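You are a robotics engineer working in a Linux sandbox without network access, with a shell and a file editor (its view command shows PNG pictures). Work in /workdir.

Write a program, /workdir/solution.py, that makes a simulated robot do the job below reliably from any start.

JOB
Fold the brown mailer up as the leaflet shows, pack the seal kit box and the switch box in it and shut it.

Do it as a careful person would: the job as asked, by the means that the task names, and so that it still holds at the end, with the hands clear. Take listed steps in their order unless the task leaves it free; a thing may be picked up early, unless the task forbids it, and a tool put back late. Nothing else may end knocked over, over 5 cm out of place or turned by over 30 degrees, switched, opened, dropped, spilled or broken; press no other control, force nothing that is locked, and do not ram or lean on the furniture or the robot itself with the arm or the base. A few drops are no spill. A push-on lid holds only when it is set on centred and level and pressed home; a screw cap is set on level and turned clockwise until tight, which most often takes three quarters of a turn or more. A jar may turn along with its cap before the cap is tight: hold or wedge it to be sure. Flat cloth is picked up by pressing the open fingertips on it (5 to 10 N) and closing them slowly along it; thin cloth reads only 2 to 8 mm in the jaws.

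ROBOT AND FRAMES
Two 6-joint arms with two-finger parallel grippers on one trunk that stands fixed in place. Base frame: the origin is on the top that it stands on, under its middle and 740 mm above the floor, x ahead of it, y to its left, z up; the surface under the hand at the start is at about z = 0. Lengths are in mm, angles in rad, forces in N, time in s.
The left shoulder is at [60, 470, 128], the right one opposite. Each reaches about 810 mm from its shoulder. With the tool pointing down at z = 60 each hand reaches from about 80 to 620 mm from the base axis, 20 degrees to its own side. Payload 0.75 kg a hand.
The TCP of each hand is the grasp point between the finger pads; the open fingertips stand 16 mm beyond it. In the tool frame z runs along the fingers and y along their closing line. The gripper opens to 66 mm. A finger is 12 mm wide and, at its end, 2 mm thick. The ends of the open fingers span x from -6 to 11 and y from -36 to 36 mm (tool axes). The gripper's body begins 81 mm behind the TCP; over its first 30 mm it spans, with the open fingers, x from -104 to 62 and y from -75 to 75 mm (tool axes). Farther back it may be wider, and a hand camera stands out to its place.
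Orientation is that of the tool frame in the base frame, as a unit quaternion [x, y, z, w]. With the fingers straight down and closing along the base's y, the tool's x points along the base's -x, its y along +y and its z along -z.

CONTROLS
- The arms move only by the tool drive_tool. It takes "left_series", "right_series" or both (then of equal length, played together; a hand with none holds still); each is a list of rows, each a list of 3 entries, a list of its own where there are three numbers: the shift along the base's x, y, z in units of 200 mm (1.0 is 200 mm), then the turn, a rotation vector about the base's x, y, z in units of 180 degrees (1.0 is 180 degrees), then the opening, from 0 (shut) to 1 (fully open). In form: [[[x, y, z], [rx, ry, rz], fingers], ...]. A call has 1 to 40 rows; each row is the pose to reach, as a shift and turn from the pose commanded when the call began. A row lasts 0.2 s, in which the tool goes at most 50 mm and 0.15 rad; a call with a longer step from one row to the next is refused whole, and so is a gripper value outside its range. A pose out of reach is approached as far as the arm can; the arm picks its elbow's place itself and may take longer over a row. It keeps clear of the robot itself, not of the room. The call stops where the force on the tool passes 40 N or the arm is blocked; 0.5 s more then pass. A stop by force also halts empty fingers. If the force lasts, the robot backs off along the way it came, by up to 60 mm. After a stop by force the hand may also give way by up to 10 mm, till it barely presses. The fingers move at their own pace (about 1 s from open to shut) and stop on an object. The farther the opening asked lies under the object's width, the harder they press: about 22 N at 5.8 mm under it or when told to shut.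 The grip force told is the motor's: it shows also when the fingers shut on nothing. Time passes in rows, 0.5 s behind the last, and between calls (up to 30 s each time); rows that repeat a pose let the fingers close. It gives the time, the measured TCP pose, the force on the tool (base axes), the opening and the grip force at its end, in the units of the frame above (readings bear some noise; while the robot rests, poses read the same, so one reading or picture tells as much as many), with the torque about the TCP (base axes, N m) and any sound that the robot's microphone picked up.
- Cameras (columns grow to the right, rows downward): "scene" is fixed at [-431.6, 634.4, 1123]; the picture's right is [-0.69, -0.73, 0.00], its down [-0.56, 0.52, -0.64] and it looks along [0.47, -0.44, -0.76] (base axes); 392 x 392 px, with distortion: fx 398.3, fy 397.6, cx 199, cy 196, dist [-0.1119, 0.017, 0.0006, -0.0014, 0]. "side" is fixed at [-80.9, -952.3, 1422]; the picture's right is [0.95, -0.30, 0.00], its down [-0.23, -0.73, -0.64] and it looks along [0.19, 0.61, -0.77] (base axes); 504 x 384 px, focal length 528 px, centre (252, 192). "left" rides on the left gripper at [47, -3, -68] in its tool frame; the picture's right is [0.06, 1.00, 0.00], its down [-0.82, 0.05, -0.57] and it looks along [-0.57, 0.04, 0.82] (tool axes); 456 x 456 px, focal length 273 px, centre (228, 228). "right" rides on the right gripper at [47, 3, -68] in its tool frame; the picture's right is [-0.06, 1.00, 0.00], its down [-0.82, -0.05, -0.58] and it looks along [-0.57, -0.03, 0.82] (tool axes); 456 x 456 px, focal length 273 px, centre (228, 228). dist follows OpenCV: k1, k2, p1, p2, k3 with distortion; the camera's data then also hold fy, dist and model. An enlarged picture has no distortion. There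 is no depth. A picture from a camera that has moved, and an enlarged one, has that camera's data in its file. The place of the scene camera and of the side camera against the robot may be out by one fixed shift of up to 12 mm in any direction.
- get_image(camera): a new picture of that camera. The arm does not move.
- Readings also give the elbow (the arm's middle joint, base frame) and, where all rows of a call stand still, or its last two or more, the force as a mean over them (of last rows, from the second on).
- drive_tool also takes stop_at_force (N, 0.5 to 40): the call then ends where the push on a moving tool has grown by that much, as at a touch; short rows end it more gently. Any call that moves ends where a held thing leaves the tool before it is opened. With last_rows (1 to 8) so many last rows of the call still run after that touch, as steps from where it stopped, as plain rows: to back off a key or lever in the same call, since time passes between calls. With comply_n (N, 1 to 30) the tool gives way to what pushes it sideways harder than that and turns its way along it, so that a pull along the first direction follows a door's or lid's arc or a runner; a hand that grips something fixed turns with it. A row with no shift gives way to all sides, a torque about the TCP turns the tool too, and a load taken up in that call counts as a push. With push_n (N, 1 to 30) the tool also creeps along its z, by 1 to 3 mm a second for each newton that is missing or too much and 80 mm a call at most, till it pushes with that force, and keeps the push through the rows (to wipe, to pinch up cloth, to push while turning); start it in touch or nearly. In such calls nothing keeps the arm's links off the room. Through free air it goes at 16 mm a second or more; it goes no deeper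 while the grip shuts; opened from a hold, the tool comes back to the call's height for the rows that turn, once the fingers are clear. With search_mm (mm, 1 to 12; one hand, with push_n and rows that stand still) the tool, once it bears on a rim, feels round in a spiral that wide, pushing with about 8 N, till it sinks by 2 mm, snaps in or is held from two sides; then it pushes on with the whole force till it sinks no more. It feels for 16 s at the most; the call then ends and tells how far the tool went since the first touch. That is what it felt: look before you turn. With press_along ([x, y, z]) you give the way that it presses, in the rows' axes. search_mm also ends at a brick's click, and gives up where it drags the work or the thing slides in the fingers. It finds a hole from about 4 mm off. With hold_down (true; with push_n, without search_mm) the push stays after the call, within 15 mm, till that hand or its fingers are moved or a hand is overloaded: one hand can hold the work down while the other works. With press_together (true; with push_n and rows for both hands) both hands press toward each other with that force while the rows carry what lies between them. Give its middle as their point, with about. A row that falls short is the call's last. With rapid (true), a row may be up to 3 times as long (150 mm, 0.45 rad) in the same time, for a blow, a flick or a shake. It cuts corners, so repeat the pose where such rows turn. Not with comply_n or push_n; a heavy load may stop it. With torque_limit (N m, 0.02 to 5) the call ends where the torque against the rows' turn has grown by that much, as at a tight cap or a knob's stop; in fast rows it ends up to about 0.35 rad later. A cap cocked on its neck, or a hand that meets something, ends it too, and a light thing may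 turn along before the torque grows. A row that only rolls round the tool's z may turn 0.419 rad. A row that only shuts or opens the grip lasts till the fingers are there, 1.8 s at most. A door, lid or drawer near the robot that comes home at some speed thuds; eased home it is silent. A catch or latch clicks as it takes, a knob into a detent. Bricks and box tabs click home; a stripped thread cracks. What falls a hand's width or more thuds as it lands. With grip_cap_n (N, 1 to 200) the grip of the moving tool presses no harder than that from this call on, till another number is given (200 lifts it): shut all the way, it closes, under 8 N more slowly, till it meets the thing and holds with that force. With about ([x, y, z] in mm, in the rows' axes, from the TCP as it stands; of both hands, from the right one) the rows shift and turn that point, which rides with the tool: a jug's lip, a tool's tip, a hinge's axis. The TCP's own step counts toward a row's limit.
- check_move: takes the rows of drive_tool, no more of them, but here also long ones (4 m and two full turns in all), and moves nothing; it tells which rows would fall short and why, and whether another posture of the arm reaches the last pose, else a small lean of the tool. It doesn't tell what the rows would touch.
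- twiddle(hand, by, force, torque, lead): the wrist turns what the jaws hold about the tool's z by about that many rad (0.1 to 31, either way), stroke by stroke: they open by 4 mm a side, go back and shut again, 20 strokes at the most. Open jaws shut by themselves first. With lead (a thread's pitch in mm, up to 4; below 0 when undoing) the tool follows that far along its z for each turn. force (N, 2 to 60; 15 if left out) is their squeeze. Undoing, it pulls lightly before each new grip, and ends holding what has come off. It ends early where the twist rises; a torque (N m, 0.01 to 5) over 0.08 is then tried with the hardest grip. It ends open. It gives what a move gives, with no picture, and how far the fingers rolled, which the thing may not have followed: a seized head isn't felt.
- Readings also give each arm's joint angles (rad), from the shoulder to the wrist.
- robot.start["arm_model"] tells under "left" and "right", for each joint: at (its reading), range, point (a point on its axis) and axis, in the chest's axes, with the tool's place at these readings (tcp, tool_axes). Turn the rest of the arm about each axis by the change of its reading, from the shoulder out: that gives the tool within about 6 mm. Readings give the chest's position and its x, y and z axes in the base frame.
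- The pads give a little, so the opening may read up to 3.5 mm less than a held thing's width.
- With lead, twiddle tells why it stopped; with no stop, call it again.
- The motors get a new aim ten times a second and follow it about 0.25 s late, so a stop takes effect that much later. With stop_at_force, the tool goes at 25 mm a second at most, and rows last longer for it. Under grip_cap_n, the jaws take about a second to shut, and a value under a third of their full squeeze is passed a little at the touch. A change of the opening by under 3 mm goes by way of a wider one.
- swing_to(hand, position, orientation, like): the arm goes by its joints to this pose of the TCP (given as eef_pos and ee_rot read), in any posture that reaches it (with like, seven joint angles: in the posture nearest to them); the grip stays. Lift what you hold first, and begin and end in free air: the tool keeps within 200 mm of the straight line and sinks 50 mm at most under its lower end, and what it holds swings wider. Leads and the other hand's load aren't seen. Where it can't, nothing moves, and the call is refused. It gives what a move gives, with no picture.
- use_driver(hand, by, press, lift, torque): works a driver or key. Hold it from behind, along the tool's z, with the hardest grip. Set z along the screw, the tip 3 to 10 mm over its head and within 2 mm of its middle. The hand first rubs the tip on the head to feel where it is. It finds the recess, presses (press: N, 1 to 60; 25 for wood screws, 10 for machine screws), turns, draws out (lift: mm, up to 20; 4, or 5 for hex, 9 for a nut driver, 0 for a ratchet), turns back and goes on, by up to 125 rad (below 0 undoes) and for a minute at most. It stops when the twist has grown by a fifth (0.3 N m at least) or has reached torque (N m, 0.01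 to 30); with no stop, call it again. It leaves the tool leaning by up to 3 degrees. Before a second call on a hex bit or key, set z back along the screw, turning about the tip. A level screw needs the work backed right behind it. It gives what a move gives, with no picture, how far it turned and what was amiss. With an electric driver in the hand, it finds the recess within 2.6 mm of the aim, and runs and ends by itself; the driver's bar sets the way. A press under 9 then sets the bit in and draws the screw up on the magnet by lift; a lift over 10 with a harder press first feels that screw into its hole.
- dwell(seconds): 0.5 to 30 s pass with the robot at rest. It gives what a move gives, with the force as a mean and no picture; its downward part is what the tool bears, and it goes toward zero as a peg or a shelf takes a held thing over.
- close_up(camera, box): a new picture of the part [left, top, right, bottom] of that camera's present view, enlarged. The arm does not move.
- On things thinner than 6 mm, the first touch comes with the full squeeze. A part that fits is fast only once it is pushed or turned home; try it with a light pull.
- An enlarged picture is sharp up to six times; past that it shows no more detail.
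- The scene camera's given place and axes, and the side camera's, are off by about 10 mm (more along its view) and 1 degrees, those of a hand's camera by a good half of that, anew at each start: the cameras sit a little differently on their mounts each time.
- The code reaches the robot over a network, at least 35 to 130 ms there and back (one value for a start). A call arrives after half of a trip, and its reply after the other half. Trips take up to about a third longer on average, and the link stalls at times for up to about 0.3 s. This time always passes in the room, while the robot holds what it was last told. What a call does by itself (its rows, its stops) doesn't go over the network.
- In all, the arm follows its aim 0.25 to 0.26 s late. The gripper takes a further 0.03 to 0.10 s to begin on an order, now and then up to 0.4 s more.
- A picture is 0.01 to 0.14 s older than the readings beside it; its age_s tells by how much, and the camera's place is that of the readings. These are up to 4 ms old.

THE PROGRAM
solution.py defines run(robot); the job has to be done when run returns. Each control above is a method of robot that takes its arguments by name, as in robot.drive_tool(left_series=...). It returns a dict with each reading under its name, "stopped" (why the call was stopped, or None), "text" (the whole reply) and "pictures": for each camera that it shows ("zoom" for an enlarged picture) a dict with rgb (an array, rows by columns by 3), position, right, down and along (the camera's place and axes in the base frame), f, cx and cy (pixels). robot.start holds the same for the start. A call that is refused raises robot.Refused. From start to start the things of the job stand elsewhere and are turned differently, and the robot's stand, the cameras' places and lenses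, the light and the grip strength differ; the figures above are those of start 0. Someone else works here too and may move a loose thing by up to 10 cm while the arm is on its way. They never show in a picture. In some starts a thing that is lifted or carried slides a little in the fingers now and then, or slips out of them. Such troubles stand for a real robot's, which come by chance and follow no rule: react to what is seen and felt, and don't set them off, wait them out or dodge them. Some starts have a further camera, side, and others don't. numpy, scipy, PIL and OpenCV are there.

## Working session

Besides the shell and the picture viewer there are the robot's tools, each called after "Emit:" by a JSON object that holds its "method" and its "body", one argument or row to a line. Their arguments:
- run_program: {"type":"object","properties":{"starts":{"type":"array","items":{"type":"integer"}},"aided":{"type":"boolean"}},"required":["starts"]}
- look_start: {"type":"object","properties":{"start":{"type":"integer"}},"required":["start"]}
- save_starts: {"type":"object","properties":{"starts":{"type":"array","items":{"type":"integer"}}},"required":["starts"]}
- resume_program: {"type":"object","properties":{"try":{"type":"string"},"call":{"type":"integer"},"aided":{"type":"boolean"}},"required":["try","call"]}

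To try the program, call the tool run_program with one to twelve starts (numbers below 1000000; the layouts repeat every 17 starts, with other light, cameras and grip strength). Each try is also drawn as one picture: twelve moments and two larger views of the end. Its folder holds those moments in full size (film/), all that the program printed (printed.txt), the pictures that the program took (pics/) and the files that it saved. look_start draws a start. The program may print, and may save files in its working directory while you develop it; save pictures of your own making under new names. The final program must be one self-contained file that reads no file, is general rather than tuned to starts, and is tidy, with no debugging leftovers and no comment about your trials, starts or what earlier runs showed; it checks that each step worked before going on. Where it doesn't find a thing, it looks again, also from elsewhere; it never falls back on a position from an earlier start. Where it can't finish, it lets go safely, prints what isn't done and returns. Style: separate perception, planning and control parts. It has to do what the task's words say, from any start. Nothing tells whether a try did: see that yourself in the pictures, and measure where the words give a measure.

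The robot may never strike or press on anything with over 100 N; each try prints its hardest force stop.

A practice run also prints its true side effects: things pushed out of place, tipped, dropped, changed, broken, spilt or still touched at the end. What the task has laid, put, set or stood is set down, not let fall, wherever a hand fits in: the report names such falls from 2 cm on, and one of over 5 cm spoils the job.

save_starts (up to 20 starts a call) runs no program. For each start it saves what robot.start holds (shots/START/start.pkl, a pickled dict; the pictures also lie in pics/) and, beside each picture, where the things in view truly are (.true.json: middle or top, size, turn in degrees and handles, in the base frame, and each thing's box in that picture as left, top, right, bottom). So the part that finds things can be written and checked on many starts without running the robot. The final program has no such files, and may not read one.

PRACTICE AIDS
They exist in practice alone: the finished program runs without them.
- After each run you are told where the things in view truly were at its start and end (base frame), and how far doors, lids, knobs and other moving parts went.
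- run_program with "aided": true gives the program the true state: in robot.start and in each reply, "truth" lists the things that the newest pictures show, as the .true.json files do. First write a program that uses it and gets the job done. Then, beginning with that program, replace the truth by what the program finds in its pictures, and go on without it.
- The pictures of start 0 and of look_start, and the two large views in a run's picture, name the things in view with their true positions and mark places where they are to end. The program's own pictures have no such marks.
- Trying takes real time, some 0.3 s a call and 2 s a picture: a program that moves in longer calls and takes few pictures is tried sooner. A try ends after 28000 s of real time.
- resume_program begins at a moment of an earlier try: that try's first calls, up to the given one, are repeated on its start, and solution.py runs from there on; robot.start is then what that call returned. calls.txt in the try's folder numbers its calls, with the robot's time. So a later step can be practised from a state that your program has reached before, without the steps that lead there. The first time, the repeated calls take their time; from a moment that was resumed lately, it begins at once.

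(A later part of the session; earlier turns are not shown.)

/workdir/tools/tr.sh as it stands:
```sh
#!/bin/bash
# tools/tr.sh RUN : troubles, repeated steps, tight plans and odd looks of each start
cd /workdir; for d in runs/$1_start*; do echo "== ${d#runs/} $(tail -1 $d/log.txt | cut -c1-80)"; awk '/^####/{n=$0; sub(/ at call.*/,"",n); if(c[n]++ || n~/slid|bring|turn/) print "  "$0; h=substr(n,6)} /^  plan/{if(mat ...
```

Emit:
{"method": "run_program", "body": {
  "starts": [48,40,34,35,36,37,41,42,46,49],
  "aided": true
}}

```text
start 48: the program ran to its end; ended at 1139 s after 711 calls; force stops 3, the hardest at 40 N; side effects: none; picture: runs/054_start48/film.png
truly, at the start (base frame, mm): brown mailer middle [252.0, -17.0, 2.0], turned 58.0 degrees; seal kit box middle [119.0, 280.0, 10.0], turned 3.0 degrees; brown mailer inside top [248.0, -15.0, 3.0], turned 58.0 degrees; switch box middle [182.0, 430.0, 11.0], turned 98.0 degrees; brown mailer right inner wall middle [362.0, 158.0, 2.0], turned to 0.0 degrees (shut 90.0, open 0.0); brown mailer left front ear middle [266.0, -171.0, 2.0], turned to -0.0 degrees (shut 90.0, open 0.0); brown mailer right wall top middle [342.0, 127.0, 2.0], turned to 0.0 degrees (shut 90.0, open 0.0); brown mailer right back ear middle [237.0, 137.0, 2.0], turned to 0.0 degrees (shut 90.0, open 0.0); brown mailer right lid wing middle [151.0, 180.0, 2.0], turned to 0.0 degrees (shut 90.0, open 0.0); brown mailer right outer wall middle [322.0, 95.0, 2.0], turned to 0.0 degrees (shut 90.0, open 0.0); brown mailer left inner wall middle [142.0, -192.0, 2.0], turned to 0.0 degrees (shut 90.0, open 0.0); brown mailer left wall top middle [161.0, -161.0, 2.0], turned to 0.0 degrees (shut 90.0, open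 0.0)
truly, at the end (base frame, mm): brown mailer middle [258.0, -52.0, 93.0], turned -76.0 degrees; seal kit box middle [327.0, 359.0, 10.0], turned 3.0 degrees; brown mailer inside top [262.0, -52.0, 93.0], turned -76.0 degrees; switch box middle [182.0, 430.0, 11.0], turned 98.0 degrees; brown mailer tuck flap middle [384.0, -229.0, 171.0], turned to -0.0 degrees (shut 90.0, open 0.0); brown mailer left lid wing middle [346.0, -111.0, 244.0], turned to 0.1 degrees (shut 90.0, open 0.0); brown mailer lid middle [356.0, -150.0, 139.0], turned to -1.3 degrees (shut 90.0, open 0.0); brown mailer left wall top middle [266.0, -80.0, 206.0], turned to 83.2 degrees (shut 90.0, open 0.0); brown mailer right lid wing middle [366.0, -189.0, 34.0], turned to 0.2 degrees (shut 90.0, open 0.0); brown mailer left inner wall middle [258.0, -52.0, 191.0], turned to 96.1 degrees (shut 90.0, open 0.0); brown mailer left outer wall middle [257.0, -48.0, 197.0], turned to 89.6 degrees (shut 90.0, open 0.0); brown mailer left front ear middle [224.0, -57.0, 193.0], turned to 89.5 degrees (shut 90.0, open 0.0); brown mailer left back ear middle [293.0, -41.0, 194.0], turned to 89.5 degrees (shut 90.0, open 0.0); brown mailer front wall middle [206.0, -98.0, 105.0], turned to 89.0 degrees (shut 90.0, open 0.0); brown mailer right wall top middle [283.0, -147.0, 28.0], turned to 85.6 degrees (shut 90.0, open 0.0)
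truly, parts that move: brown mailer right inner wall turns from 90 (shut) to 0 (open) degrees: 0 at the start, -0.1 to 110.8 on the way, 93.7 at the end; brown mailer left front ear turns from 90 (shut) to 0 (open) degrees: -0 at the start, -14.4 to 143.1 on the way, 89.5 at the end; brown mailer right wall top turns from 90 (shut) to 0 (open) degrees: 0 at the start, -0.5 to 99 on the way, 85.6 at the end; brown mailer right back ear turns from 90 (shut) to 0 (open) degrees: 0 at the start, -16.9 to 130.4 on the way, 89.5 at the end; brown mailer right lid wing turns from 90 (shut) to 0 (open) degrees: 0 at the start, 0 to 11 on the way, 0.2 at the end; brown mailer right outer wall turns from 90 (shut) to 0 (open) degrees: 0 at the start, -0.4 to 90.3 on the way, 89.6 at the end; brown mailer left inner wall turns from 90 (shut) to 0 (open) degrees: 0 at the start, 0 to 109.9 on the way, 96.1 at the end; brown mailer left wall top turns from 90 (shut) to 0 (open) degrees: 0 at the start, -0.5 to 99 on the way, 83.2 at the end

start 40: the program ran to its end; ended at 1263 s after 730 calls; force stops 0; side effects: none; picture: runs/054_start40/film.png
truly, at the start (base frame, mm): brown mailer middle [112.0, 167.0, 2.0], turned -105.0 degrees; seal kit box middle [366.0, -305.0, 10.0], turned 7.0 degrees; brown mailer inside top [116.0, 166.0, 3.0], turned -105.0 degrees; switch box middle [299.0, -63.0, 11.0], turned 157.0 degrees; brown mailer right lid wing middle [267.0, 10.0, 2.0], turned to 0.0 degrees (shut 90.0, open 0.0); brown mailer tuck flap middle [382.0, 96.0, 2.0], turned to -0.0 degrees (shut 90.0, open 0.0); brown mailer left lid wing middle [324.0, 227.0, 2.0], turned to 0.0 degrees (shut 90.0, open 0.0); brown mailer lid middle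 [295.0, 119.0, 2.0], turned to -0.0 degrees (shut 90.0, open 0.0); brown mailer back wall middle [204.0, 142.0, 2.0], turned to -0.0 degrees (shut 90.0, open 0.0); mailer leaflet middle [527.0, 259.0, 133.0], turned -93.0 degrees; brown mailer left back ear middle [234.0, 261.0, 2.0], turned to 0.0 degrees (shut 90.0, open 0.0); brown mailer right back ear middle [172.0, 24.0, 2.0], turned to 0.0 degrees (shut 90.0, open 0.0); brown mailer left outer wall middle [146.0, 295.0, 2.0], turned to 0.0 degrees (shut 90.0, open 0.0); brown mailer left wall top middle [155.0, 331.0, 2.0], turned to 0.0 degrees (shut 90.0, open 0.0); brown mailer right wall top middle [69.0, 3.0, 2.0], turned to 0.0 degrees (shut 90.0, open 0.0); brown mailer right outer wall middle [78.0, 39.0, 2.0], turned to 0.0 degrees (shut 90.0, open 0.0)
truly, at the end (base frame, mm): brown mailer middle [272.0, -8.0, 2.0], turned -94.0 degrees; seal kit box middle [270.0, -42.0, 13.0], turned 177.0 degrees; brown mailer inside top [276.0, -8.0, 3.0], turned -94.0 degrees; switch box middle [275.0, 20.0, 14.0], turned -4.0 degrees; brown mailer right wall top middle [266.0, -103.0, 70.0], turned to 82.9 degrees (shut 90.0, open 0.0); brown mailer left wall top middle [279.0, 87.0, 70.0], turned to 82.4 degrees (shut 90.0, open 0.0); brown mailer right lid wing middle [267.0, -94.0, 42.0], turned to 91.5 degrees (shut 90.0, open 0.0); brown mailer left lid wing middle [279.0, 78.0, 42.0], turned to 90.7 degrees (shut 90.0, open 0.0); brown mailer left front ear middle [244.0, 89.0, 35.0], turned to 89.5 degrees (shut 90.0, open 0.0); brown mailer right outer wall middle [266.0, -106.0, 36.0], turned to 89.6 degrees (shut 90.0, open 0.0); brown mailer left outer wall middle [279.0, 90.0, 36.0], turned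 to 89.6 degrees (shut 90.0, open 0.0); brown mailer right inner wall middle [266.0, -99.0, 37.0], turned to 96.5 degrees (shut 90.0, open 0.0); brown mailer right front ear middle [231.0, -101.0, 35.0], turned to 89.5 degrees (shut 90.0, open 0.0); brown mailer left inner wall middle [279.0, 83.0, 37.0], turned to 96.9 degrees (shut 90.0, open 0.0); brown mailer right back ear middle [299.0, -105.0, 34.0], turned to 89.6 degrees (shut 90.0, open 0.0); brown mailer left back ear middle [312.0, 85.0, 34.0], turned to 89.6 degrees (shut 90.0, open 0.0)
truly, parts that move: brown mailer right lid wing turns from 90 (shut) to 0 (open) degrees: 0 at the start, 0 to 153.1 on the way, 91.5 at the end; brown mailer tuck flap turns from 90 (shut) to 0 (open) degrees: -0 at the start, -30.2 to 106.9 on the way, 88.5 at the end; brown mailer left lid wing turns from 90 (shut) to 0 (open) degrees: 0 at the start, 0 to 151.6 on the way, 90.7 at the end; brown mailer lid turns from 90 (shut) to 0 (open) degrees: -0 at the start, -3.3 to 91.1 on the way, 91.1 at the end; brown mailer back wall turns from 90 (shut) to 0 (open) degrees: -0 at the start, -0 to 142.3 on the way, 91.1 at the end; brown mailer left back ear turns from 90 (shut) to 0 (open) degrees: 0 at the start, -13.6 to 129.5 on the way, 89.6 at the end; brown mailer right back ear turns from 90 (shut) to 0 (open) degrees: 0 at the start, -2.4 to 130.2 on the way, 89.6 at the end; brown mailer left outer wall turns from 90 (shut) to 0 (open) degrees: 0 at the start, -3.1 to 90.3 on the way, 89.6 at the end

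start 34: the program ran to its end; ended at 1291 s after 779 calls; force stops 0; side effects: none; picture: runs/054_start34/film.png
truly, at the start (base frame, mm): brown mailer middle [143.0, 189.0, 2.0], turned -117.0 degrees; seal kit box middle [547.0, -54.0, 10.0], turned -113.0 degrees; brown mailer inside top [146.0, 187.0, 3.0], turned -117.0 degrees; switch box middle [108.0, -165.0, 11.0], turned 169.0 degrees; brown mailer right lid wing middle [260.0, 1.0, 2.0], turned to 0.0 degrees (shut 90.0, open 0.0); brown mailer tuck flap middle [391.0, 60.0, 2.0], turned to -0.0 degrees (shut 90.0, open 0.0); brown mailer lid middle [311.0, 101.0, 2.0], turned to -0.0 degrees (shut 90.0, open 0.0); brown mailer right back ear middle [170.0, 37.0, 2.0], turned to 0.0 degrees (shut 90.0, open 0.0); brown mailer back wall middle [228.0, 145.0, 2.0], turned to -0.0 degrees (shut 90.0, open 0.0); brown mailer left lid wing middle [363.0, 201.0, 2.0], turned to 0.0 degrees (shut 90.0, open 0.0); brown mailer left back ear middle [283.0, 254.0, 2.0], turned to 0.0 degrees (shut 90.0, open 0.0); mailer leaflet middle [557.0, 275.0, 133.0], turned -80.0 degrees; brown mailer left wall top middle [221.0, 340.0, 2.0], turned to 0.0 degrees (shut 90.0, open 0.0); brown mailer left outer wall middle [204.0, 306.0, 2.0], turned to 0.0 degrees (shut 90.0, open 0.0); brown mailer left inner wall middle [238.0, 372.0, 2.0], turned to 0.0 degrees (shut 90.0, open 0.0); brown mailer right outer wall middle [82.0, 71.0, 2.0], turned to 0.0 degrees (shut 90.0, open 0.0)
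truly, at the end (base frame, mm): brown mailer middle [271.0, 6.0, 2.0], turned -90.0 degrees; seal kit box middle [274.0, -26.0, 13.0], turned 179.0 degrees; switch box middle [272.0, 35.0, 14.0], turned 180.0 degrees; brown mailer right wall top middle [271.0, -90.0, 70.0], turned to 83.8 degrees (shut 90.0, open 0.0); brown mailer left wall top middle [271.0, 101.0, 70.0], turned to 85.0 degrees (shut 90.0, open 0.0); brown mailer right lid wing middle [272.0, -81.0, 42.0], turned to 91.8 degrees (shut 90.0, open 0.0); brown mailer right front ear middle [236.0, -90.0, 35.0], turned to 89.5 degrees (shut 90.0, open 0.0); brown mailer right outer wall middle [271.0, -93.0, 36.0], turned to 89.6 degrees (shut 90.0, open 0.0); brown mailer right inner wall middle [271.0, -86.0, 37.0], turned to 95.6 degrees (shut 90.0, open 0.0); brown mailer left lid wing middle [272.0, 92.0, 42.0], turned to 90.6 degrees (shut 90.0, open 0.0); brown mailer left front ear middle [236.0, 101.0, 35.0], turned to 89.5 degrees (shut 90.0, open 0.0); brown mailer left outer wall middle [271.0, 104.0, 36.0], turned to 89.6 degrees (shut 90.0, open 0.0); brown mailer left inner wall middle [271.0, 97.0, 37.0], turned to 94.4 degrees (shut 90.0, open 0.0); brown mailer right back ear middle [304.0, -90.0, 34.0], turned to 89.6 degrees (shut 90.0, open 0.0); brown mailer left back ear middle [304.0, 101.0, 34.0], turned to 89.6 degrees (shut 90.0, open 0.0); brown mailer lid middle [271.0, 6.0, 67.0], turned to 91.1 degrees (shut 90.0, open 0.0)
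truly, parts that move: brown mailer right lid wing turns from 90 (shut) to 0 (open) degrees: 0 at the start, 0 to 153.5 on the way, 91.8 at the end; brown mailer tuck flap turns from 90 (shut) to 0 (open) degrees: -0 at the start, -30.8 to 107.2 on the way, 88.5 at the end; brown mailer lid turns from 90 (shut) to 0 (open) degrees: -0 at the start, -3.5 to 91.2 on the way, 91.1 at the end; brown mailer right back ear turns from 90 (shut) to 0 (open) degrees: 0 at the start, -2.4 to 131 on the way, 89.6 at the end; brown mailer back wall turns from 90 (shut) to 0 (open) degrees: -0 at the start, -0 to 141.3 on the way, 91.1 at the end; brown mailer left lid wing turns from 90 (shut) to 0 (open) degrees: 0 at the start, -0.1 to 151.6 on the way, 90.6 at the end; brown mailer left back ear turns from 90 (shut) to 0 (open) degrees: 0 at the start, -11.2 to 130 on the way, 89.6 at the end; brown mailer left wall top turns from 90 (shut) to 0 (open) degrees: 0 at the start, -0.5 to 98.4 on the way, 85 at the end

start 35: the program ran to its end; ended at 1031 s after 738 calls; force stops 0; side effects: none; picture: runs/054_start35/film.png
truly, at the start (base frame, mm): brown mailer middle [82.0, 182.0, 2.0], turned -101.0 degrees; seal kit box middle [326.0, -86.0, 10.0], turned -62.0 degrees; brown mailer inside top [86.0, 181.0, 3.0], turned -101.0 degrees; switch box middle [188.0, -144.0, 11.0], turned 117.0 degrees; stapler arm middle [581.0, -425.0, 41.0], turned to -0.0 degrees (shut 0.0, open 9.0); stapler middle [580.0, -425.0, 16.0], turned 20.0 degrees; brown mailer left lid wing middle [290.0, 255.0, 2.0], turned to 0.0 degrees (shut 90.0, open 0.0); brown mailer left back ear middle [198.0, 284.0, 2.0], turned to 0.0 degrees (shut 90.0, open 0.0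); brown mailer left inner wall middle [122.0, 385.0, 2.0], turned to 0.0 degrees (shut 90.0, open 0.0); brown mailer left wall top middle [115.0, 348.0, 2.0], turned to 0.0 degrees (shut 90.0, open 0.0); brown mailer left outer wall middle [107.0, 312.0, 2.0], turned to 0.0 degrees (shut 90.0, open 0.0); brown mailer lid middle [268.0, 145.0, 2.0], turned to -0.0 degrees (shut 90.0, open 0.0); brown mailer tuck flap middle [356.0, 128.0, 2.0], turned to -0.0 degrees (shut 90.0, open 0.0); brown mailer back wall middle [175.0, 163.0, 2.0], turned to -0.0 degrees (shut 90.0, open 0.0); mailer leaflet middle [551.0, 142.0, 133.0], turned -89.0 degrees; brown mailer left front ear middle [13.0, 320.0, 2.0], turned to -0.0 degrees (shut 90.0, open 0.0)
truly, at the end (base frame, mm): brown mailer middle [289.0, 3.0, 2.0], turned -90.0 degrees; seal kit box middle [281.0, -29.0, 13.0], turned 0.0 degrees; brown mailer inside top [293.0, 3.0, 3.0], turned -90.0 degrees; switch box middle [288.0, -318.0, 11.0], turned 170.0 degrees; brown mailer right lid wing middle [362.0, -110.0, 130.0], turned to -0.8 degrees (shut 90.0, open 0.0); brown mailer left lid wing middle [361.0, 115.0, 130.0], turned to 0.2 degrees (shut 90.0, open 0.0); brown mailer tuck flap middle [369.0, 3.0, 219.0], turned to -0.0 degrees (shut 90.0, open 0.0); brown mailer right wall top middle [289.0, -92.0, 70.0], turned to 80.5 degrees (shut 90.0, open 0.0); brown mailer left wall top middle [289.0, 98.0, 70.0], turned to 82.6 degrees (shut 90.0, open 0.0); brown mailer lid middle [361.0, 3.0, 129.0], turned to -0.2 degrees (shut 90.0, open 0.0); brown mailer right outer wall middle [289.0, -96.0, 36.0], turned to 89.6 degrees (shut 90.0, open 0.0); brown mailer right inner wall middle [289.0, -89.0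, 37.0], turned to 98.9 degrees (shut 90.0, open 0.0); brown mailer right front ear middle [253.0, -92.0, 35.0], turned to 89.5 degrees (shut 90.0, open 0.0); brown mailer left outer wall middle [289.0, 101.0, 36.0], turned to 89.6 degrees (shut 90.0, open 0.0); brown mailer left front ear middle [253.0, 98.0, 35.0], turned to 89.5 degrees (shut 90.0, open 0.0); brown mailer left inner wall middle [289.0, 94.0, 37.0], turned to 96.8 degrees (shut 90.0, open 0.0)
truly, parts that move: stapler arm turns from 0 (shut) to 9 (open) degrees: -0 at the start, -0 to -0 on the way, -0 at the end; brown mailer left lid wing turns from 90 (shut) to 0 (open) degrees: 0 at the start, 0 to 0.3 on the way, 0.2 at the end; brown mailer left back ear turns from 90 (shut) to 0 (open) degrees: 0 at the start, -14.2 to 129.6 on the way, 89.5 at the end; brown mailer left inner wall turns from 90 (shut) to 0 (open) degrees: 0 at the start, 0 to 106 on the way, 96.8 at the end; brown mailer left wall top turns from 90 (shut) to 0 (open) degrees: 0 at the start, -0.5 to 98.5 on the way, 82.6 at the end; brown mailer left outer wall turns from 90 (shut) to 0 (open) degrees: 0 at the start, -2.1 to 90.2 on the way, 89.6 at the end; brown mailer lid turns from 90 (shut) to 0 (open) degrees: -0 at the start, -0.3 to 0.1 on the way, -0.2 at the end; brown mailer tuck flap turns from 90 (shut) to 0 (open) degrees: -0 at the start, -0 to -0 on the way, -0 at the end

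start 36: the program ran to its end; ended at 1287 s after 782 calls; force stops 0; side effects: none; picture: runs/054_start36/film.png
truly, at the start (base frame, mm): brown mailer middle [82.0, 188.0, 2.0], turned -79.0 degrees; seal kit box middle [211.0, -99.0, 10.0], turned 115.0 degrees; brown mailer inside top [86.0, 189.0, 3.0], turned -79.0 degrees; switch box middle [132.0, -270.0, 11.0], turned -127.0 degrees; brown mailer right back ear middle [198.0, 87.0, 2.0], turned to 0.0 degrees (shut 90.0, open 0.0); brown mailer right lid wing middle [290.0, 115.0, 2.0], turned to 0.0 degrees (shut 90.0, open 0.0); brown mailer right inner wall middle [122.0, -14.0, 2.0], turned to 0.0 degrees (shut 90.0, open 0.0); brown mailer lid middle [267.0, 226.0, 2.0], turned to -0.0 degrees (shut 90.0, open 0.0); brown mailer right wall top middle [115.0, 22.0, 2.0], turned to 0.0 degrees (shut 90.0, open 0.0); brown mailer tuck flap middle [356.0, 243.0, 2.0], turned to -0.0 degrees (shut 90.0, open 0.0); brown mailer right outer wall middle [108.0, 58.0, 2.0], turned to 0.0 degrees (shut 90.0, open 0.0); brown mailer back wall middle [175.0, 207.0, 2.0], turned to -0.0 degrees (shut 90.0, open 0.0); brown mailer left lid wing middle [246.0, 336.0, 2.0], turned to 0.0 degrees (shut 90.0, open 0.0); mailer leaflet middle [553.0, 84.0, 133.0], turned -87.0 degrees; brown mailer left back ear middle [150.0, 327.0, 2.0], turned to 0.0 degrees (shut 90.0, open 0.0); brown mailer left outer wall middle [55.0, 318.0, 2.0], turned to 0.0 degrees (shut 90.0, open 0.0)
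truly, at the end (base frame, mm): brown mailer middle [277.0, 1.0, 2.0], turned -87.0 degrees; seal kit box middle [286.0, -32.0, 13.0], turned -176.0 degrees; brown mailer inside top [281.0, 1.0, 3.0], turned -87.0 degrees; switch box middle [284.0, 30.0, 14.0], turned -177.0 degrees; brown mailer right wall top middle [281.0, -95.0, 70.0], turned to 83.3 degrees (shut 90.0, open 0.0); brown mailer left wall top middle [273.0, 96.0, 70.0], turned to 82.3 degrees (shut 90.0, open 0.0); brown mailer right lid wing middle [282.0, -86.0, 42.0], turned to 91.3 degrees (shut 90.0, open 0.0); brown mailer right front ear middle [247.0, -96.0, 35.0], turned to 89.5 degrees (shut 90.0, open 0.0); brown mailer right outer wall middle [281.0, -98.0, 36.0], turned to 89.6 degrees (shut 90.0, open 0.0); brown mailer left lid wing middle [274.0, 88.0, 42.0], turned to 89.2 degrees (shut 90.0, open 0.0); brown mailer right inner wall middle [281.0, -91.0, 37.0], turned to 96.0 degrees (shut 90.0, open 0.0); brown mailer left outer wall middle [273.0, 99.0, 36.0], turned to 89.6 degrees (shut 90.0, open 0.0); brown mailer left inner wall middle [273.0, 92.0, 37.0], turned to 97.0 degrees (shut 90.0, open 0.0); brown mailer left front ear middle [238.0, 94.0, 35.0], turned to 89.5 degrees (shut 90.0, open 0.0); brown mailer right back ear middle [314.0, -93.0, 34.0], turned to 89.6 degrees (shut 90.0, open 0.0); brown mailer left back ear middle [306.0, 97.0, 34.0], turned to 89.6 degrees (shut 90.0, open 0.0)
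truly, parts that move: brown mailer right back ear turns from 90 (shut) to 0 (open) degrees: 0 at the start, -14 to 130.5 on the way, 89.6 at the end; brown mailer right lid wing turns from 90 (shut) to 0 (open) degrees: 0 at the start, 0 to 152.7 on the way, 91.3 at the end; brown mailer right inner wall turns from 90 (shut) to 0 (open) degrees: 0 at the start, -0.2 to 108.8 on the way, 96 at the end; brown mailer lid turns from 90 (shut) to 0 (open) degrees: -0 at the start, -2.8 to 91.1 on the way, 91.1 at the end; brown mailer right wall top turns from 90 (shut) to 0 (open) degrees: 0 at the start, -0.5 to 97.7 on the way, 83.3 at the end; brown mailer tuck flap turns from 90 (shut) to 0 (open) degrees: -0 at the start, -28.9 to 109.6 on the way, 88.5 at the end; brown mailer right outer wall turns from 90 (shut) to 0 (open) degrees: 0 at the start, -0.7 to 90.3 on the way, 89.6 at the end; brown mailer back wall turns from 90 (shut) to 0 (open) degrees: -0 at the start, -0 to 142.7 on the way, 91.1 at the end

start 37: the program ran to its end; ended at 1229 s after 728 calls; force stops 0; side effects: none; picture: runs/054_start37/film.png
truly, at the start (base frame, mm): brown mailer middle [125.0, 156.0, 2.0], turned -105.0 degrees; seal kit box middle [416.0, -326.0, 10.0], turned 2.0 degrees; brown mailer inside top [129.0, 155.0, 3.0], turned -105.0 degrees; switch box middle [240.0, -191.0, 11.0], turned -142.0 degrees; brown mailer lid middle [308.0, 109.0, 2.0], turned to -0.0 degrees (shut 90.0, open 0.0); brown mailer tuck flap middle [396.0, 86.0, 2.0], turned to -0.0 degrees (shut 90.0, open 0.0); brown mailer left lid wing middle [337.0, 218.0, 2.0], turned to 0.0 degrees (shut 90.0, open 0.0); brown mailer right lid wing middle [281.0, 0.0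, 2.0], turned to 0.0 degrees (shut 90.0, open 0.0); brown mailer back wall middle [218.0, 132.0, 2.0], turned to -0.0 degrees (shut 90.0, open 0.0); mailer leaflet middle [551.0, 41.0, 133.0], turned -90.0 degrees; brown mailer left back ear middle [247.0, 251.0, 2.0], turned to 0.0 degrees (shut 90.0, open 0.0); brown mailer right back ear middle [185.0, 14.0, 2.0], turned to 0.0 degrees (shut 90.0, open 0.0); brown mailer left outer wall middle [158.0, 285.0, 2.0], turned to 0.0 degrees (shut 90.0, open 0.0); brown mailer right outer wall middle [92.0, 28.0, 2.0], turned to 0.0 degrees (shut 90.0, open 0.0); brown mailer left wall top middle [168.0, 321.0, 2.0], turned to 0.0 degrees (shut 90.0, open 0.0); brown mailer right wall top middle [82.0, -8.0, 2.0], turned to 0.0 degrees (shut 90.0, open 0.0)
truly, at the end (base frame, mm): brown mailer middle [273.0, 7.0, 2.0], turned -88.0 degrees; seal kit box middle [275.0, -27.0, 13.0], turned -178.0 degrees; brown mailer inside top [277.0, 7.0, 3.0], turned -88.0 degrees; switch box middle [277.0, 35.0, 14.0], turned -178.0 degrees; brown mailer right wall top middle [276.0, -89.0, 70.0], turned to 82.9 degrees (shut 90.0, open 0.0); brown mailer left wall top middle [270.0, 102.0, 70.0], turned to 82.7 degrees (shut 90.0, open 0.0); brown mailer right lid wing middle [276.0, -79.0, 42.0], turned to 92.2 degrees (shut 90.0, open 0.0); brown mailer right front ear middle [240.0, -90.0, 36.0], turned to 89.5 degrees (shut 90.0, open 0.0); brown mailer left lid wing middle [271.0, 93.0, 42.0], turned to 91.5 degrees (shut 90.0, open 0.0); brown mailer right outer wall middle [276.0, -92.0, 36.0], turned to 89.6 degrees (shut 90.0, open 0.0); brown mailer right inner wall middle [275.0, -85.0, 37.0], turned to 96.4 degrees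 (shut 90.0, open 0.0); brown mailer left front ear middle [234.0, 101.0, 36.0], turned to 89.5 degrees (shut 90.0, open 0.0); brown mailer left outer wall middle [270.0, 105.0, 36.0], turned to 89.6 degrees (shut 90.0, open 0.0); brown mailer left inner wall middle [270.0, 98.0, 37.0], turned to 96.7 degrees (shut 90.0, open 0.0); brown mailer right back ear middle [309.0, -87.0, 34.0], turned to 89.6 degrees (shut 90.0, open 0.0); brown mailer left back ear middle [303.0, 103.0, 34.0], turned to 89.6 degrees (shut 90.0, open 0.0)
truly, parts that move: brown mailer lid turns from 90 (shut) to 0 (open) degrees: -0 at the start, -3.8 to 91.1 on the way, 91.1 at the end; brown mailer tuck flap turns from 90 (shut) to 0 (open) degrees: -0 at the start, -33.9 to 114.7 on the way, 88.5 at the end; brown mailer left lid wing turns from 90 (shut) to 0 (open) degrees: 0 at the start, 0 to 153.1 on the way, 91.5 at the end; brown mailer right lid wing turns from 90 (shut) to 0 (open) degrees: 0 at the start, 0 to 154.1 on the way, 92.2 at the end; brown mailer back wall turns from 90 (shut) to 0 (open) degrees: -0 at the start, -0 to 142.3 on the way, 91.1 at the end; brown mailer left back ear turns from 90 (shut) to 0 (open) degrees: 0 at the start, -13.4 to 130.2 on the way, 89.6 at the end; brown mailer right back ear turns from 90 (shut) to 0 (open) degrees: 0 at the start, -1.8 to 130.7 on the way, 89.6 at the end; brown mailer left outer wall turns from 90 (shut) to 0 (open) degrees: 0 at the start, -2.1 to 90.4 on the way, 89.6 at the end

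start 41: the program ran to its end; ended at 1343 s after 822 calls; force stops 0; side effects: none; picture: runs/054_start41/film.png
truly, at the start (base frame, mm): brown mailer middle [141.0, 142.0, 2.0], turned -107.0 degrees; seal kit box middle [421.0, 5.0, 13.0], turned -151.0 degrees; brown mailer inside top [145.0, 141.0, 3.0], turned -107.0 degrees; switch box middle [334.0, -280.0, 11.0], turned -82.0 degrees; brown mailer left lid wing middle [356.0, 194.0, 2.0], turned to 0.0 degrees (shut 90.0, open 0.0); brown mailer right lid wing middle [290.0, -21.0, 2.0], turned to 0.0 degrees (shut 90.0, open 0.0); brown mailer lid middle [322.0, 87.0, 2.0], turned to -0.0 degrees (shut 90.0, open 0.0); brown mailer left back ear middle [267.0, 232.0, 2.0], turned to 0.0 degrees (shut 90.0, open 0.0); brown mailer back wall middle [233.0, 114.0, 2.0], turned to -0.0 degrees (shut 90.0, open 0.0); brown mailer right back ear middle [195.0, -3.0, 2.0], turned to 0.0 degrees (shut 90.0, open 0.0); brown mailer tuck flap middle [409.0, 60.0, 2.0], turned to -0.0 degrees (shut 90.0, open 0.0); brown mailer left outer wall middle [180.0, 269.0, 2.0], turned to -0.0 degrees (shut 90.0, open 0.0); brown mailer left wall top middle [191.0, 304.0, 2.0], turned to -0.0 degrees (shut 90.0, open 0.0); brown mailer right inner wall middle [81.0, -55.0, 2.0], turned to -0.0 degrees (shut 90.0, open 0.0); brown mailer right wall top middle [91.0, -20.0, 2.0], turned to -0.0 degrees (shut 90.0, open 0.0); mailer leaflet middle [601.0, 129.0, 133.0], turned -91.0 degrees
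truly, at the end (base frame, mm): brown mailer middle [274.0, 0.0, 2.0], turned -87.0 degrees; seal kit box middle [276.0, 31.0, 13.0], turned -178.0 degrees; brown mailer inside top [278.0, 0.0, 3.0], turned -87.0 degrees; switch box middle [277.0, -31.0, 14.0], turned 2.0 degrees; brown mailer right wall top middle [278.0, -96.0, 70.0], turned to 80.7 degrees (shut 90.0, open 0.0); brown mailer left wall top middle [269.0, 95.0, 70.0], turned to 82.3 degrees (shut 90.0, open 0.0); brown mailer right lid wing middle [278.0, -87.0, 42.0], turned to 91.3 degrees (shut 90.0, open 0.0); brown mailer right front ear middle [244.0, -97.0, 35.0], turned to 89.6 degrees (shut 90.0, open 0.0); brown mailer right outer wall middle [278.0, -99.0, 36.0], turned to 89.7 degrees (shut 90.0, open 0.0); brown mailer right inner wall middle [278.0, -92.0, 37.0], turned to 98.6 degrees (shut 90.0, open 0.0); brown mailer left lid wing middle [271.0, 87.0, 42.0], turned to 89.5 degrees (shut 90.0, open 0.0); brown mailer left outer wall middle [269.0, 98.0, 36.0], turned to 89.6 degrees (shut 90.0, open 0.0); brown mailer left inner wall middle [270.0, 91.0, 37.0], turned to 97.1 degrees (shut 90.0, open 0.0); brown mailer left front ear middle [235.0, 93.0, 35.0], turned to 89.5 degrees (shut 90.0, open 0.0); brown mailer right back ear middle [311.0, -94.0, 34.0], turned to 89.6 degrees (shut 90.0, open 0.0); brown mailer left back ear middle [303.0, 96.0, 34.0], turned to 89.6 degrees (shut 90.0, open 0.0)
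truly, parts that move: brown mailer left lid wing turns from 90 (shut) to 0 (open) degrees: 0 at the start, 0 to 150.2 on the way, 89.5 at the end; brown mailer right lid wing turns from 90 (shut) to 0 (open) degrees: 0 at the start, 0 to 152.9 on the way, 91.3 at the end; brown mailer lid turns from 90 (shut) to 0 (open) degrees: -0 at the start, -2.2 to 91.1 on the way, 91.1 at the end; brown mailer left back ear turns from 90 (shut) to 0 (open) degrees: 0 at the start, -14 to 129.8 on the way, 89.6 at the end; brown mailer back wall turns from 90 (shut) to 0 (open) degrees: -0 at the start, -0 to 142.8 on the way, 91.1 at the end; brown mailer right back ear turns from 90 (shut) to 0 (open) degrees: 0 at the start, -14.3 to 130.6 on the way, 89.6 at the end; brown mailer tuck flap turns from 90 (shut) to 0 (open) degrees: -0 at the start, -30.1 to 113.4 on the way, 88.6 at the end; brown mailer left outer wall turns from 90 (shut) to 0 (open) degrees: -0 at the start, -2.6 to 90.4 on the way, 89.6 at the end

start 42: the program ran to its end; ended at 1300 s after 775 calls; force stops 0; side effects: none; picture: runs/054_start42/film.png
truly, at the start (base frame, mm): brown mailer middle [133.0, 65.0, 2.0], turned -83.0 degrees; seal kit box middle [520.0, -277.0, 10.0], turned 65.0 degrees; brown mailer inside top [137.0, 65.0, 3.0], turned -83.0 degrees; switch box middle [172.0, -226.0, 11.0], turned 140.0 degrees; brown mailer lid middle [321.0, 88.0, 2.0], turned to 0.0 degrees (shut 90.0, open 0.0); brown mailer tuck flap middle [410.0, 99.0, 2.0], turned to -0.0 degrees (shut 90.0, open 0.0); brown mailer right lid wing middle [335.0, -24.0, 2.0], turned to 0.0 degrees (shut 90.0, open 0.0); mailer leaflet middle [556.0, 91.0, 133.0], turned -102.0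 degrees; brown mailer back wall middle [228.0, 76.0, 2.0], turned to -0.0 degrees (shut 90.0, open 0.0); brown mailer left lid wing middle [308.0, 199.0, 2.0], turned to 0.0 degrees (shut 90.0, open 0.0); brown mailer right back ear middle [241.0, -46.0, 2.0], turned to 0.0 degrees (shut 90.0, open 0.0); brown mailer left back ear middle [211.0, 198.0, 2.0], turned to 0.0 degrees (shut 90.0, open 0.0); stapler arm middle [581.0, -475.0, 41.0], turned to -0.0 degrees (shut 0.0, open 9.0); brown mailer right outer wall middle [149.0, -67.0, 2.0], turned to 0.0 degrees (shut 90.0, open 0.0); brown mailer right wall top middle [153.0, -104.0, 2.0], turned to 0.0 degrees (shut 90.0, open 0.0); brown mailer left outer wall middle [117.0, 196.0, 2.0], turned to 0.0 degrees (shut 90.0, open 0.0)
truly, at the end (base frame, mm): brown mailer middle [275.0, 1.0, 2.0], turned -90.0 degrees; seal kit box middle [280.0, -32.0, 13.0], turned -180.0 degrees; brown mailer inside top [279.0, 1.0, 3.0], turned -90.0 degrees; switch box middle [278.0, 30.0, 14.0], turned 1.0 degrees; brown mailer right wall top middle [275.0, -94.0, 70.0], turned to 81.1 degrees (shut 90.0, open 0.0); brown mailer left wall top middle [275.0, 96.0, 70.0], turned to 83.4 degrees (shut 90.0, open 0.0); brown mailer right lid wing middle [276.0, -85.0, 42.0], turned to 92.2 degrees (shut 90.0, open 0.0); brown mailer left lid wing middle [275.0, 87.0, 42.0], turned to 91.5 degrees (shut 90.0, open 0.0); brown mailer right front ear middle [239.0, -94.0, 36.0], turned to 89.5 degrees (shut 90.0, open 0.0); brown mailer right outer wall middle [275.0, -97.0, 36.0], turned to 89.7 degrees (shut 90.0, open 0.0); brown mailer left front ear middle [239.0, 96.0, 36.0], turned to 89.5 degrees (shut 90.0, open 0.0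); brown mailer right inner wall middle [275.0, -90.0, 37.0], turned to 98.2 degrees (shut 90.0, open 0.0); brown mailer left outer wall middle [275.0, 100.0, 36.0], turned to 89.6 degrees (shut 90.0, open 0.0); brown mailer left inner wall middle [275.0, 92.0, 37.0], turned to 95.9 degrees (shut 90.0, open 0.0); brown mailer right back ear middle [308.0, -94.0, 34.0], turned to 89.6 degrees (shut 90.0, open 0.0); brown mailer left back ear middle [308.0, 96.0, 34.0], turned to 89.6 degrees (shut 90.0, open 0.0)
truly, parts that move: brown mailer lid turns from 90 (shut) to 0 (open) degrees: 0 at the start, -3.2 to 91.1 on the way, 91.1 at the end; brown mailer tuck flap turns from 90 (shut) to 0 (open) degrees: -0 at the start, -32.1 to 110.9 on the way, 88.5 at the end; brown mailer right lid wing turns from 90 (shut) to 0 (open) degrees: 0 at the start, 0 to 154.1 on the way, 92.2 at the end; brown mailer back wall turns from 90 (shut) to 0 (open) degrees: -0 at the start, -0 to 142.4 on the way, 91.1 at the end; brown mailer left lid wing turns from 90 (shut) to 0 (open) degrees: 0 at the start, -0.4 to 153.1 on the way, 91.5 at the end; brown mailer right back ear turns from 90 (shut) to 0 (open) degrees: 0 at the start, -2.5 to 129.9 on the way, 89.6 at the end; brown mailer left back ear turns from 90 (shut) to 0 (open) degrees: 0 at the start, -13.3 to 130.6 on the way, 89.6 at the end; stapler arm turns from 0 (shut) to 9 (open) degrees: -0 at the start, -0 to -0 on the way, -0 at the end

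start 46: the program ran to its end; ended at 1265 s after 764 calls; force stops 0; side effects: none; picture: runs/054_start46/film.png
truly, at the start (base frame, mm): brown mailer middle [117.0, 144.0, 2.0], turned -84.0 degrees; seal kit box middle [609.0, -262.0, 10.0], turned 22.0 degrees; brown mailer inside top [121.0, 145.0, 3.0], turned -84.0 degrees; switch box middle [283.0, -120.0, 11.0], turned -173.0 degrees; brown mailer lid middle [305.0, 164.0, 2.0], turned to -0.0 degrees (shut 90.0, open 0.0); brown mailer tuck flap middle [395.0, 173.0, 2.0], turned to -0.0 degrees (shut 90.0, open 0.0); brown mailer back wall middle [212.0, 154.0, 2.0], turned to -0.0 degrees (shut 90.0, open 0.0); brown mailer left lid wing middle [295.0, 276.0, 2.0], turned to 0.0 degrees (shut 90.0, open 0.0); brown mailer right lid wing middle [317.0, 52.0, 2.0], turned to 0.0 degrees (shut 90.0, open 0.0); brown mailer left back ear middle [198.0, 276.0, 2.0], turned to 0.0 degrees (shut 90.0, open 0.0); brown mailer right back ear middle [223.0, 32.0, 2.0], turned to 0.0 degrees (shut 90.0, open 0.0); mailer leaflet middle [550.0, 92.0, 133.0], turned -105.0 degrees; brown mailer left outer wall middle [104.0, 276.0, 2.0], turned to 0.0 degrees (shut 90.0, open 0.0); brown mailer right outer wall middle [130.0, 13.0, 2.0], turned to 0.0 degrees (shut 90.0, open 0.0); brown mailer right wall top middle [134.0, -25.0, 2.0], turned to 0.0 degrees (shut 90.0, open 0.0); brown mailer left inner wall middle [96.0, 350.0, 2.0], turned to 0.0 degrees (shut 90.0, open 0.0)
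truly, at the end (base frame, mm): brown mailer middle [279.0, 3.0, 2.0], turned -88.0 degrees; seal kit box middle [279.0, -30.0, 13.0], turned -177.0 degrees; brown mailer inside top [283.0, 3.0, 3.0], turned -88.0 degrees; switch box middle [289.0, 32.0, 14.0], turned -178.0 degrees; brown mailer right wall top middle [282.0, -93.0, 70.0], turned to 81.5 degrees (shut 90.0, open 0.0); brown mailer left wall top middle [275.0, 98.0, 70.0], turned to 82.2 degrees (shut 90.0, open 0.0); brown mailer right lid wing middle [282.0, -84.0, 42.0], turned to 91.1 degrees (shut 90.0, open 0.0); brown mailer right front ear middle [247.0, -94.0, 35.0], turned to 89.5 degrees (shut 90.0, open 0.0); brown mailer right outer wall middle [282.0, -96.0, 36.0], turned to 89.6 degrees (shut 90.0, open 0.0); brown mailer right inner wall middle [282.0, -89.0, 37.0], turned to 97.8 degrees (shut 90.0, open 0.0); brown mailer left lid wing middle [276.0, 89.0, 42.0], turned to 90.6 degrees (shut 90.0, open 0.0); brown mailer left outer wall middle [275.0, 101.0, 36.0], turned to 89.6 degrees (shut 90.0, open 0.0); brown mailer left front ear middle [240.0, 96.0, 35.0], turned to 89.5 degrees (shut 90.0, open 0.0); brown mailer left inner wall middle [275.0, 94.0, 37.0], turned to 97.1 degrees (shut 90.0, open 0.0); brown mailer right back ear middle [315.0, -91.0, 34.0], turned to 89.6 degrees (shut 90.0, open 0.0); brown mailer left back ear middle [308.0, 99.0, 34.0], turned to 89.6 degrees (shut 90.0, open 0.0)
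truly, parts that move: brown mailer lid turns from 90 (shut) to 0 (open) degrees: -0 at the start, -4.4 to 91.1 on the way, 91.1 at the end; brown mailer tuck flap turns from 90 (shut) to 0 (open) degrees: -0 at the start, -28.3 to 107.8 on the way, 88.5 at the end; brown mailer back wall turns from 90 (shut) to 0 (open) degrees: -0 at the start, -0 to 142.9 on the way, 91.1 at the end; brown mailer left lid wing turns from 90 (shut) to 0 (open) degrees: 0 at the start, -0.4 to 151.7 on the way, 90.6 at the end; brown mailer right lid wing turns from 90 (shut) to 0 (open) degrees: 0 at the start, 0 to 152.4 on the way, 91.1 at the end; brown mailer left back ear turns from 90 (shut) to 0 (open) degrees: 0 at the start, -14.2 to 130.6 on the way, 89.6 at the end; brown mailer right back ear turns from 90 (shut) to 0 (open) degrees: 0 at the start, -14.4 to 129.7 on the way, 89.6 at the end; brown mailer left outer wall turns from 90 (shut) to 0 (open) degrees: 0 at the start, -1.1 to 90.4 on the way, 89.6 at the end

start 49: the program ran to its end; ended at 1293 s after 790 calls; force stops 0; side effects: none; picture: runs/054_start49/film.png
truly, at the start (base frame, mm): brown mailer middle [174.0, 175.0, 2.0], turned -104.0 degrees; seal kit box middle [343.0, -131.0, 10.0], turned 17.0 degrees; brown mailer inside top [178.0, 174.0, 3.0], turned -104.0 degrees; switch box middle [274.0, -260.0, 11.0], turned 27.0 degrees; brown mailer left lid wing middle [385.0, 239.0, 2.0], turned to 0.0 degrees (shut 90.0, open 0.0); brown mailer lid middle [358.0, 130.0, 2.0], turned to -0.0 degrees (shut 90.0, open 0.0); brown mailer left back ear middle [294.0, 272.0, 2.0], turned to 0.0 degrees (shut 90.0, open 0.0); brown mailer right lid wing middle [332.0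, 21.0, 2.0], turned to 0.0 degrees (shut 90.0, open 0.0); brown mailer back wall middle [267.0, 152.0, 2.0], turned to -0.0 degrees (shut 90.0, open 0.0); brown mailer tuck flap middle [446.0, 109.0, 2.0], turned to -0.0 degrees (shut 90.0, open 0.0); mailer leaflet middle [599.0, 215.0, 133.0], turned -87.0 degrees; brown mailer right back ear middle [236.0, 34.0, 2.0], turned to 0.0 degrees (shut 90.0, open 0.0); brown mailer left outer wall middle [205.0, 304.0, 2.0], turned to 0.0 degrees (shut 90.0, open 0.0); brown mailer left wall top middle [214.0, 340.0, 2.0], turned to 0.0 degrees (shut 90.0, open 0.0); brown mailer right inner wall middle [125.0, -26.0, 2.0], turned to 0.0 degrees (shut 90.0, open 0.0); brown mailer left inner wall middle [223.0, 376.0, 2.0], turned to 0.0 degrees (shut 90.0, open 0.0)
truly, at the end (base frame, mm): brown mailer middle [278.0, 0.0, 2.0], turned -92.0 degrees; seal kit box middle [278.0, -34.0, 13.0], turned -2.0 degrees; brown mailer inside top [282.0, -1.0, 3.0], turned -92.0 degrees; switch box middle [285.0, 28.0, 14.0], turned -3.0 degrees; brown mailer left wall top middle [281.0, 95.0, 70.0], turned to 84.2 degrees (shut 90.0, open 0.0); brown mailer right wall top middle [276.0, -96.0, 70.0], turned to 81.4 degrees (shut 90.0, open 0.0); brown mailer left lid wing middle [282.0, 86.0, 42.0], turned to 91.0 degrees (shut 90.0, open 0.0); brown mailer left front ear middle [246.0, 96.0, 36.0], turned to 89.5 degrees (shut 90.0, open 0.0); brown mailer right lid wing middle [277.0, -87.0, 42.0], turned to 92.0 degrees (shut 90.0, open 0.0); brown mailer left outer wall middle [281.0, 98.0, 36.0], turned to 89.6 degrees (shut 90.0, open 0.0); brown mailer left inner wall middle [281.0, 91.0, 37.0], turned to 95.2 degrees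 (shut 90.0, open 0.0); brown mailer right front ear middle [240.0, -94.0, 36.0], turned to 89.5 degrees (shut 90.0, open 0.0); brown mailer right outer wall middle [275.0, -99.0, 36.0], turned to 89.7 degrees (shut 90.0, open 0.0); brown mailer right inner wall middle [276.0, -92.0, 37.0], turned to 97.9 degrees (shut 90.0, open 0.0); brown mailer left back ear middle [314.0, 94.0, 34.0], turned to 89.6 degrees (shut 90.0, open 0.0); brown mailer right back ear middle [309.0, -97.0, 34.0], turned to 89.6 degrees (shut 90.0, open 0.0)
truly, parts that move: brown mailer left lid wing turns from 90 (shut) to 0 (open) degrees: 0 at the start, -0.8 to 152.2 on the way, 91 at the end; brown mailer lid turns from 90 (shut) to 0 (open) degrees: -0 at the start, -3.6 to 91.1 on the way, 91.1 at the end; brown mailer left back ear turns from 90 (shut) to 0 (open) degrees: 0 at the start, -12.8 to 130.1 on the way, 89.6 at the end; brown mailer right lid wing turns from 90 (shut) to 0 (open) degrees: 0 at the start, 0 to 153.8 on the way, 92 at the end; brown mailer back wall turns from 90 (shut) to 0 (open) degrees: -0 at the start, -0 to 142.2 on the way, 91.1 at the end; brown mailer tuck flap turns from 90 (shut) to 0 (open) degrees: -0 at the start, -31.7 to 111.2 on the way, 88.5 at the end; brown mailer right back ear turns from 90 (shut) to 0 (open) degrees: 0 at the start, -13 to 130.9 on the way, 89.6 at the end; brown mailer left outer wall turns from 90 (shut) to 0 (open) degrees: 0 at the start, -0.5 to 90.4 on the way, 89.6 at the end
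```

```bash
cd /workdir; tools/tr.sh 054 2>&1 | cut -c1-200 | head -60; sed -n '/packing the switch/,$p' runs/054_start35/log.txt | grep -vE '^[0-9]' | cut -c1-170 | head -30
```

```text
== 054_start34 DONE
  clearing the seal kit box away  plan ('left', 0)  -100 {'reach': -100} 0.0s
  #### sliding the blank into reach at call 207
== 054_start35 FAILED packing the seal kit box keeps failing
  #### packing the seal kit box at call 611
  packing the seal kit box: the seal kit box has moved
  #### packing the seal kit box at call 629
  packing the seal kit box  plan ('left', 0, 15)  -11 {'lid': -5, 'right inner': -3, 'right top': 0, 'right front ear': 0, 'right outer': 0, 'front': 3, 'right back ear': 11, '
  633 977s sw l e0/0 F[ 0 2 -2] g23.9/0 M(274,4,2)  MISHAP swing_to was refused: it found no way there; nothing moved [0.93, -0.11, 1.36, 0.08, 1.74, -0.47] [1.09, 0.56, 0.0, 1.21, 0.22, 1.2, -1.01]
  633 977s sw l e0/0 F[ 0 2 -2] g23.9/0 M(274,4,2)  MISHAP swing_to was refused: it found no way there; nothing moved [0.93, -0.11, 1.36, 0.08, 1.74, -0.47] [1.04, 0.33, 0.0, 1.25, 0.17, 1.39, -0.83]
  633 977s sw l e0/0 F[ 0 2 -2] g23.9/0 M(274,4,2)  MISHAP swing_to was refused: it found no way there; nothing moved [0.93, -0.11, 1.36, 0.08, 1.74, -0.47] [1.01, 0.23, 0.0, 1.28, 0.15, 1.47, -0.74]
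  634 979s sw l e0/0 F[-2 5 -3] g23.9/0 M(274,4,2)  MISHAP swing_to was refused: it found no way there; nothing moved [0.98, 0.13, 1.32, 0.12, 1.56, -0.66] [1.09, 0.56, 0.0, 1.21, 0.22, 1.2, -1.01]
== 054_start36 DONE
  #### sliding the blank into reach at call 192
== 054_start37 DONE
== 054_start40 DONE
== 054_start41 DONE
  clearing the seal kit box away  plan ('left', 0)  -100 {'reach': -100} 0.0s
  #### sliding the blank into reach at call 210
== 054_start42 DONE
== 054_start46 DONE
  #### sliding the blank into reach at call 170
  rolling the left wall  plan ('left', 1, -16, -30) flip -10 {'tuck': -4, 'left wing': -4, 'lid': -2, 'joints': 1, 'shoulder': 4, 'left top': 7, 'left inner': 9, 'back': 10,
  packing the seal kit box  plan ('right', 0) flip -35 {'joints': -35} 0.0s
== 054_start48 FAILED the mailer is not where or how it should be
  #### turning the blank round at call 172
  #### turning the blank round at call 202
  lifting the left flap: stopped in row 4 (left hand): the force on the tool passed its limit at 40 N (the readings are from after the stop); the commanded pose i
  #### lifting the left flap at call 481
  lifting the left flap: stopped in row 4 (left hand): the force on the tool passed its limit at 40 N (the readings are from after the stop); the commanded pose i
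  #### lifting the left flap at call 497
  lifting the left flap: stopped in row 4 (left hand): the force on the tool passed its limit at 40 N (the readings are from after the stop); the commanded pose i
  #### lifting the left flap at call 515
== 054_start49 DONE
  clearing the seal kit box away: the seal kit box is not in the fingers
  #### clearing the seal kit box away at call 158
  packing the seal kit box: a pose was out of reach
  605 945s dr r e1/0 F[0 0 0] g64.6/0 M(279,1,-0)  NOTE ['heard: thud']
  #### packing the seal kit box at call 615
```

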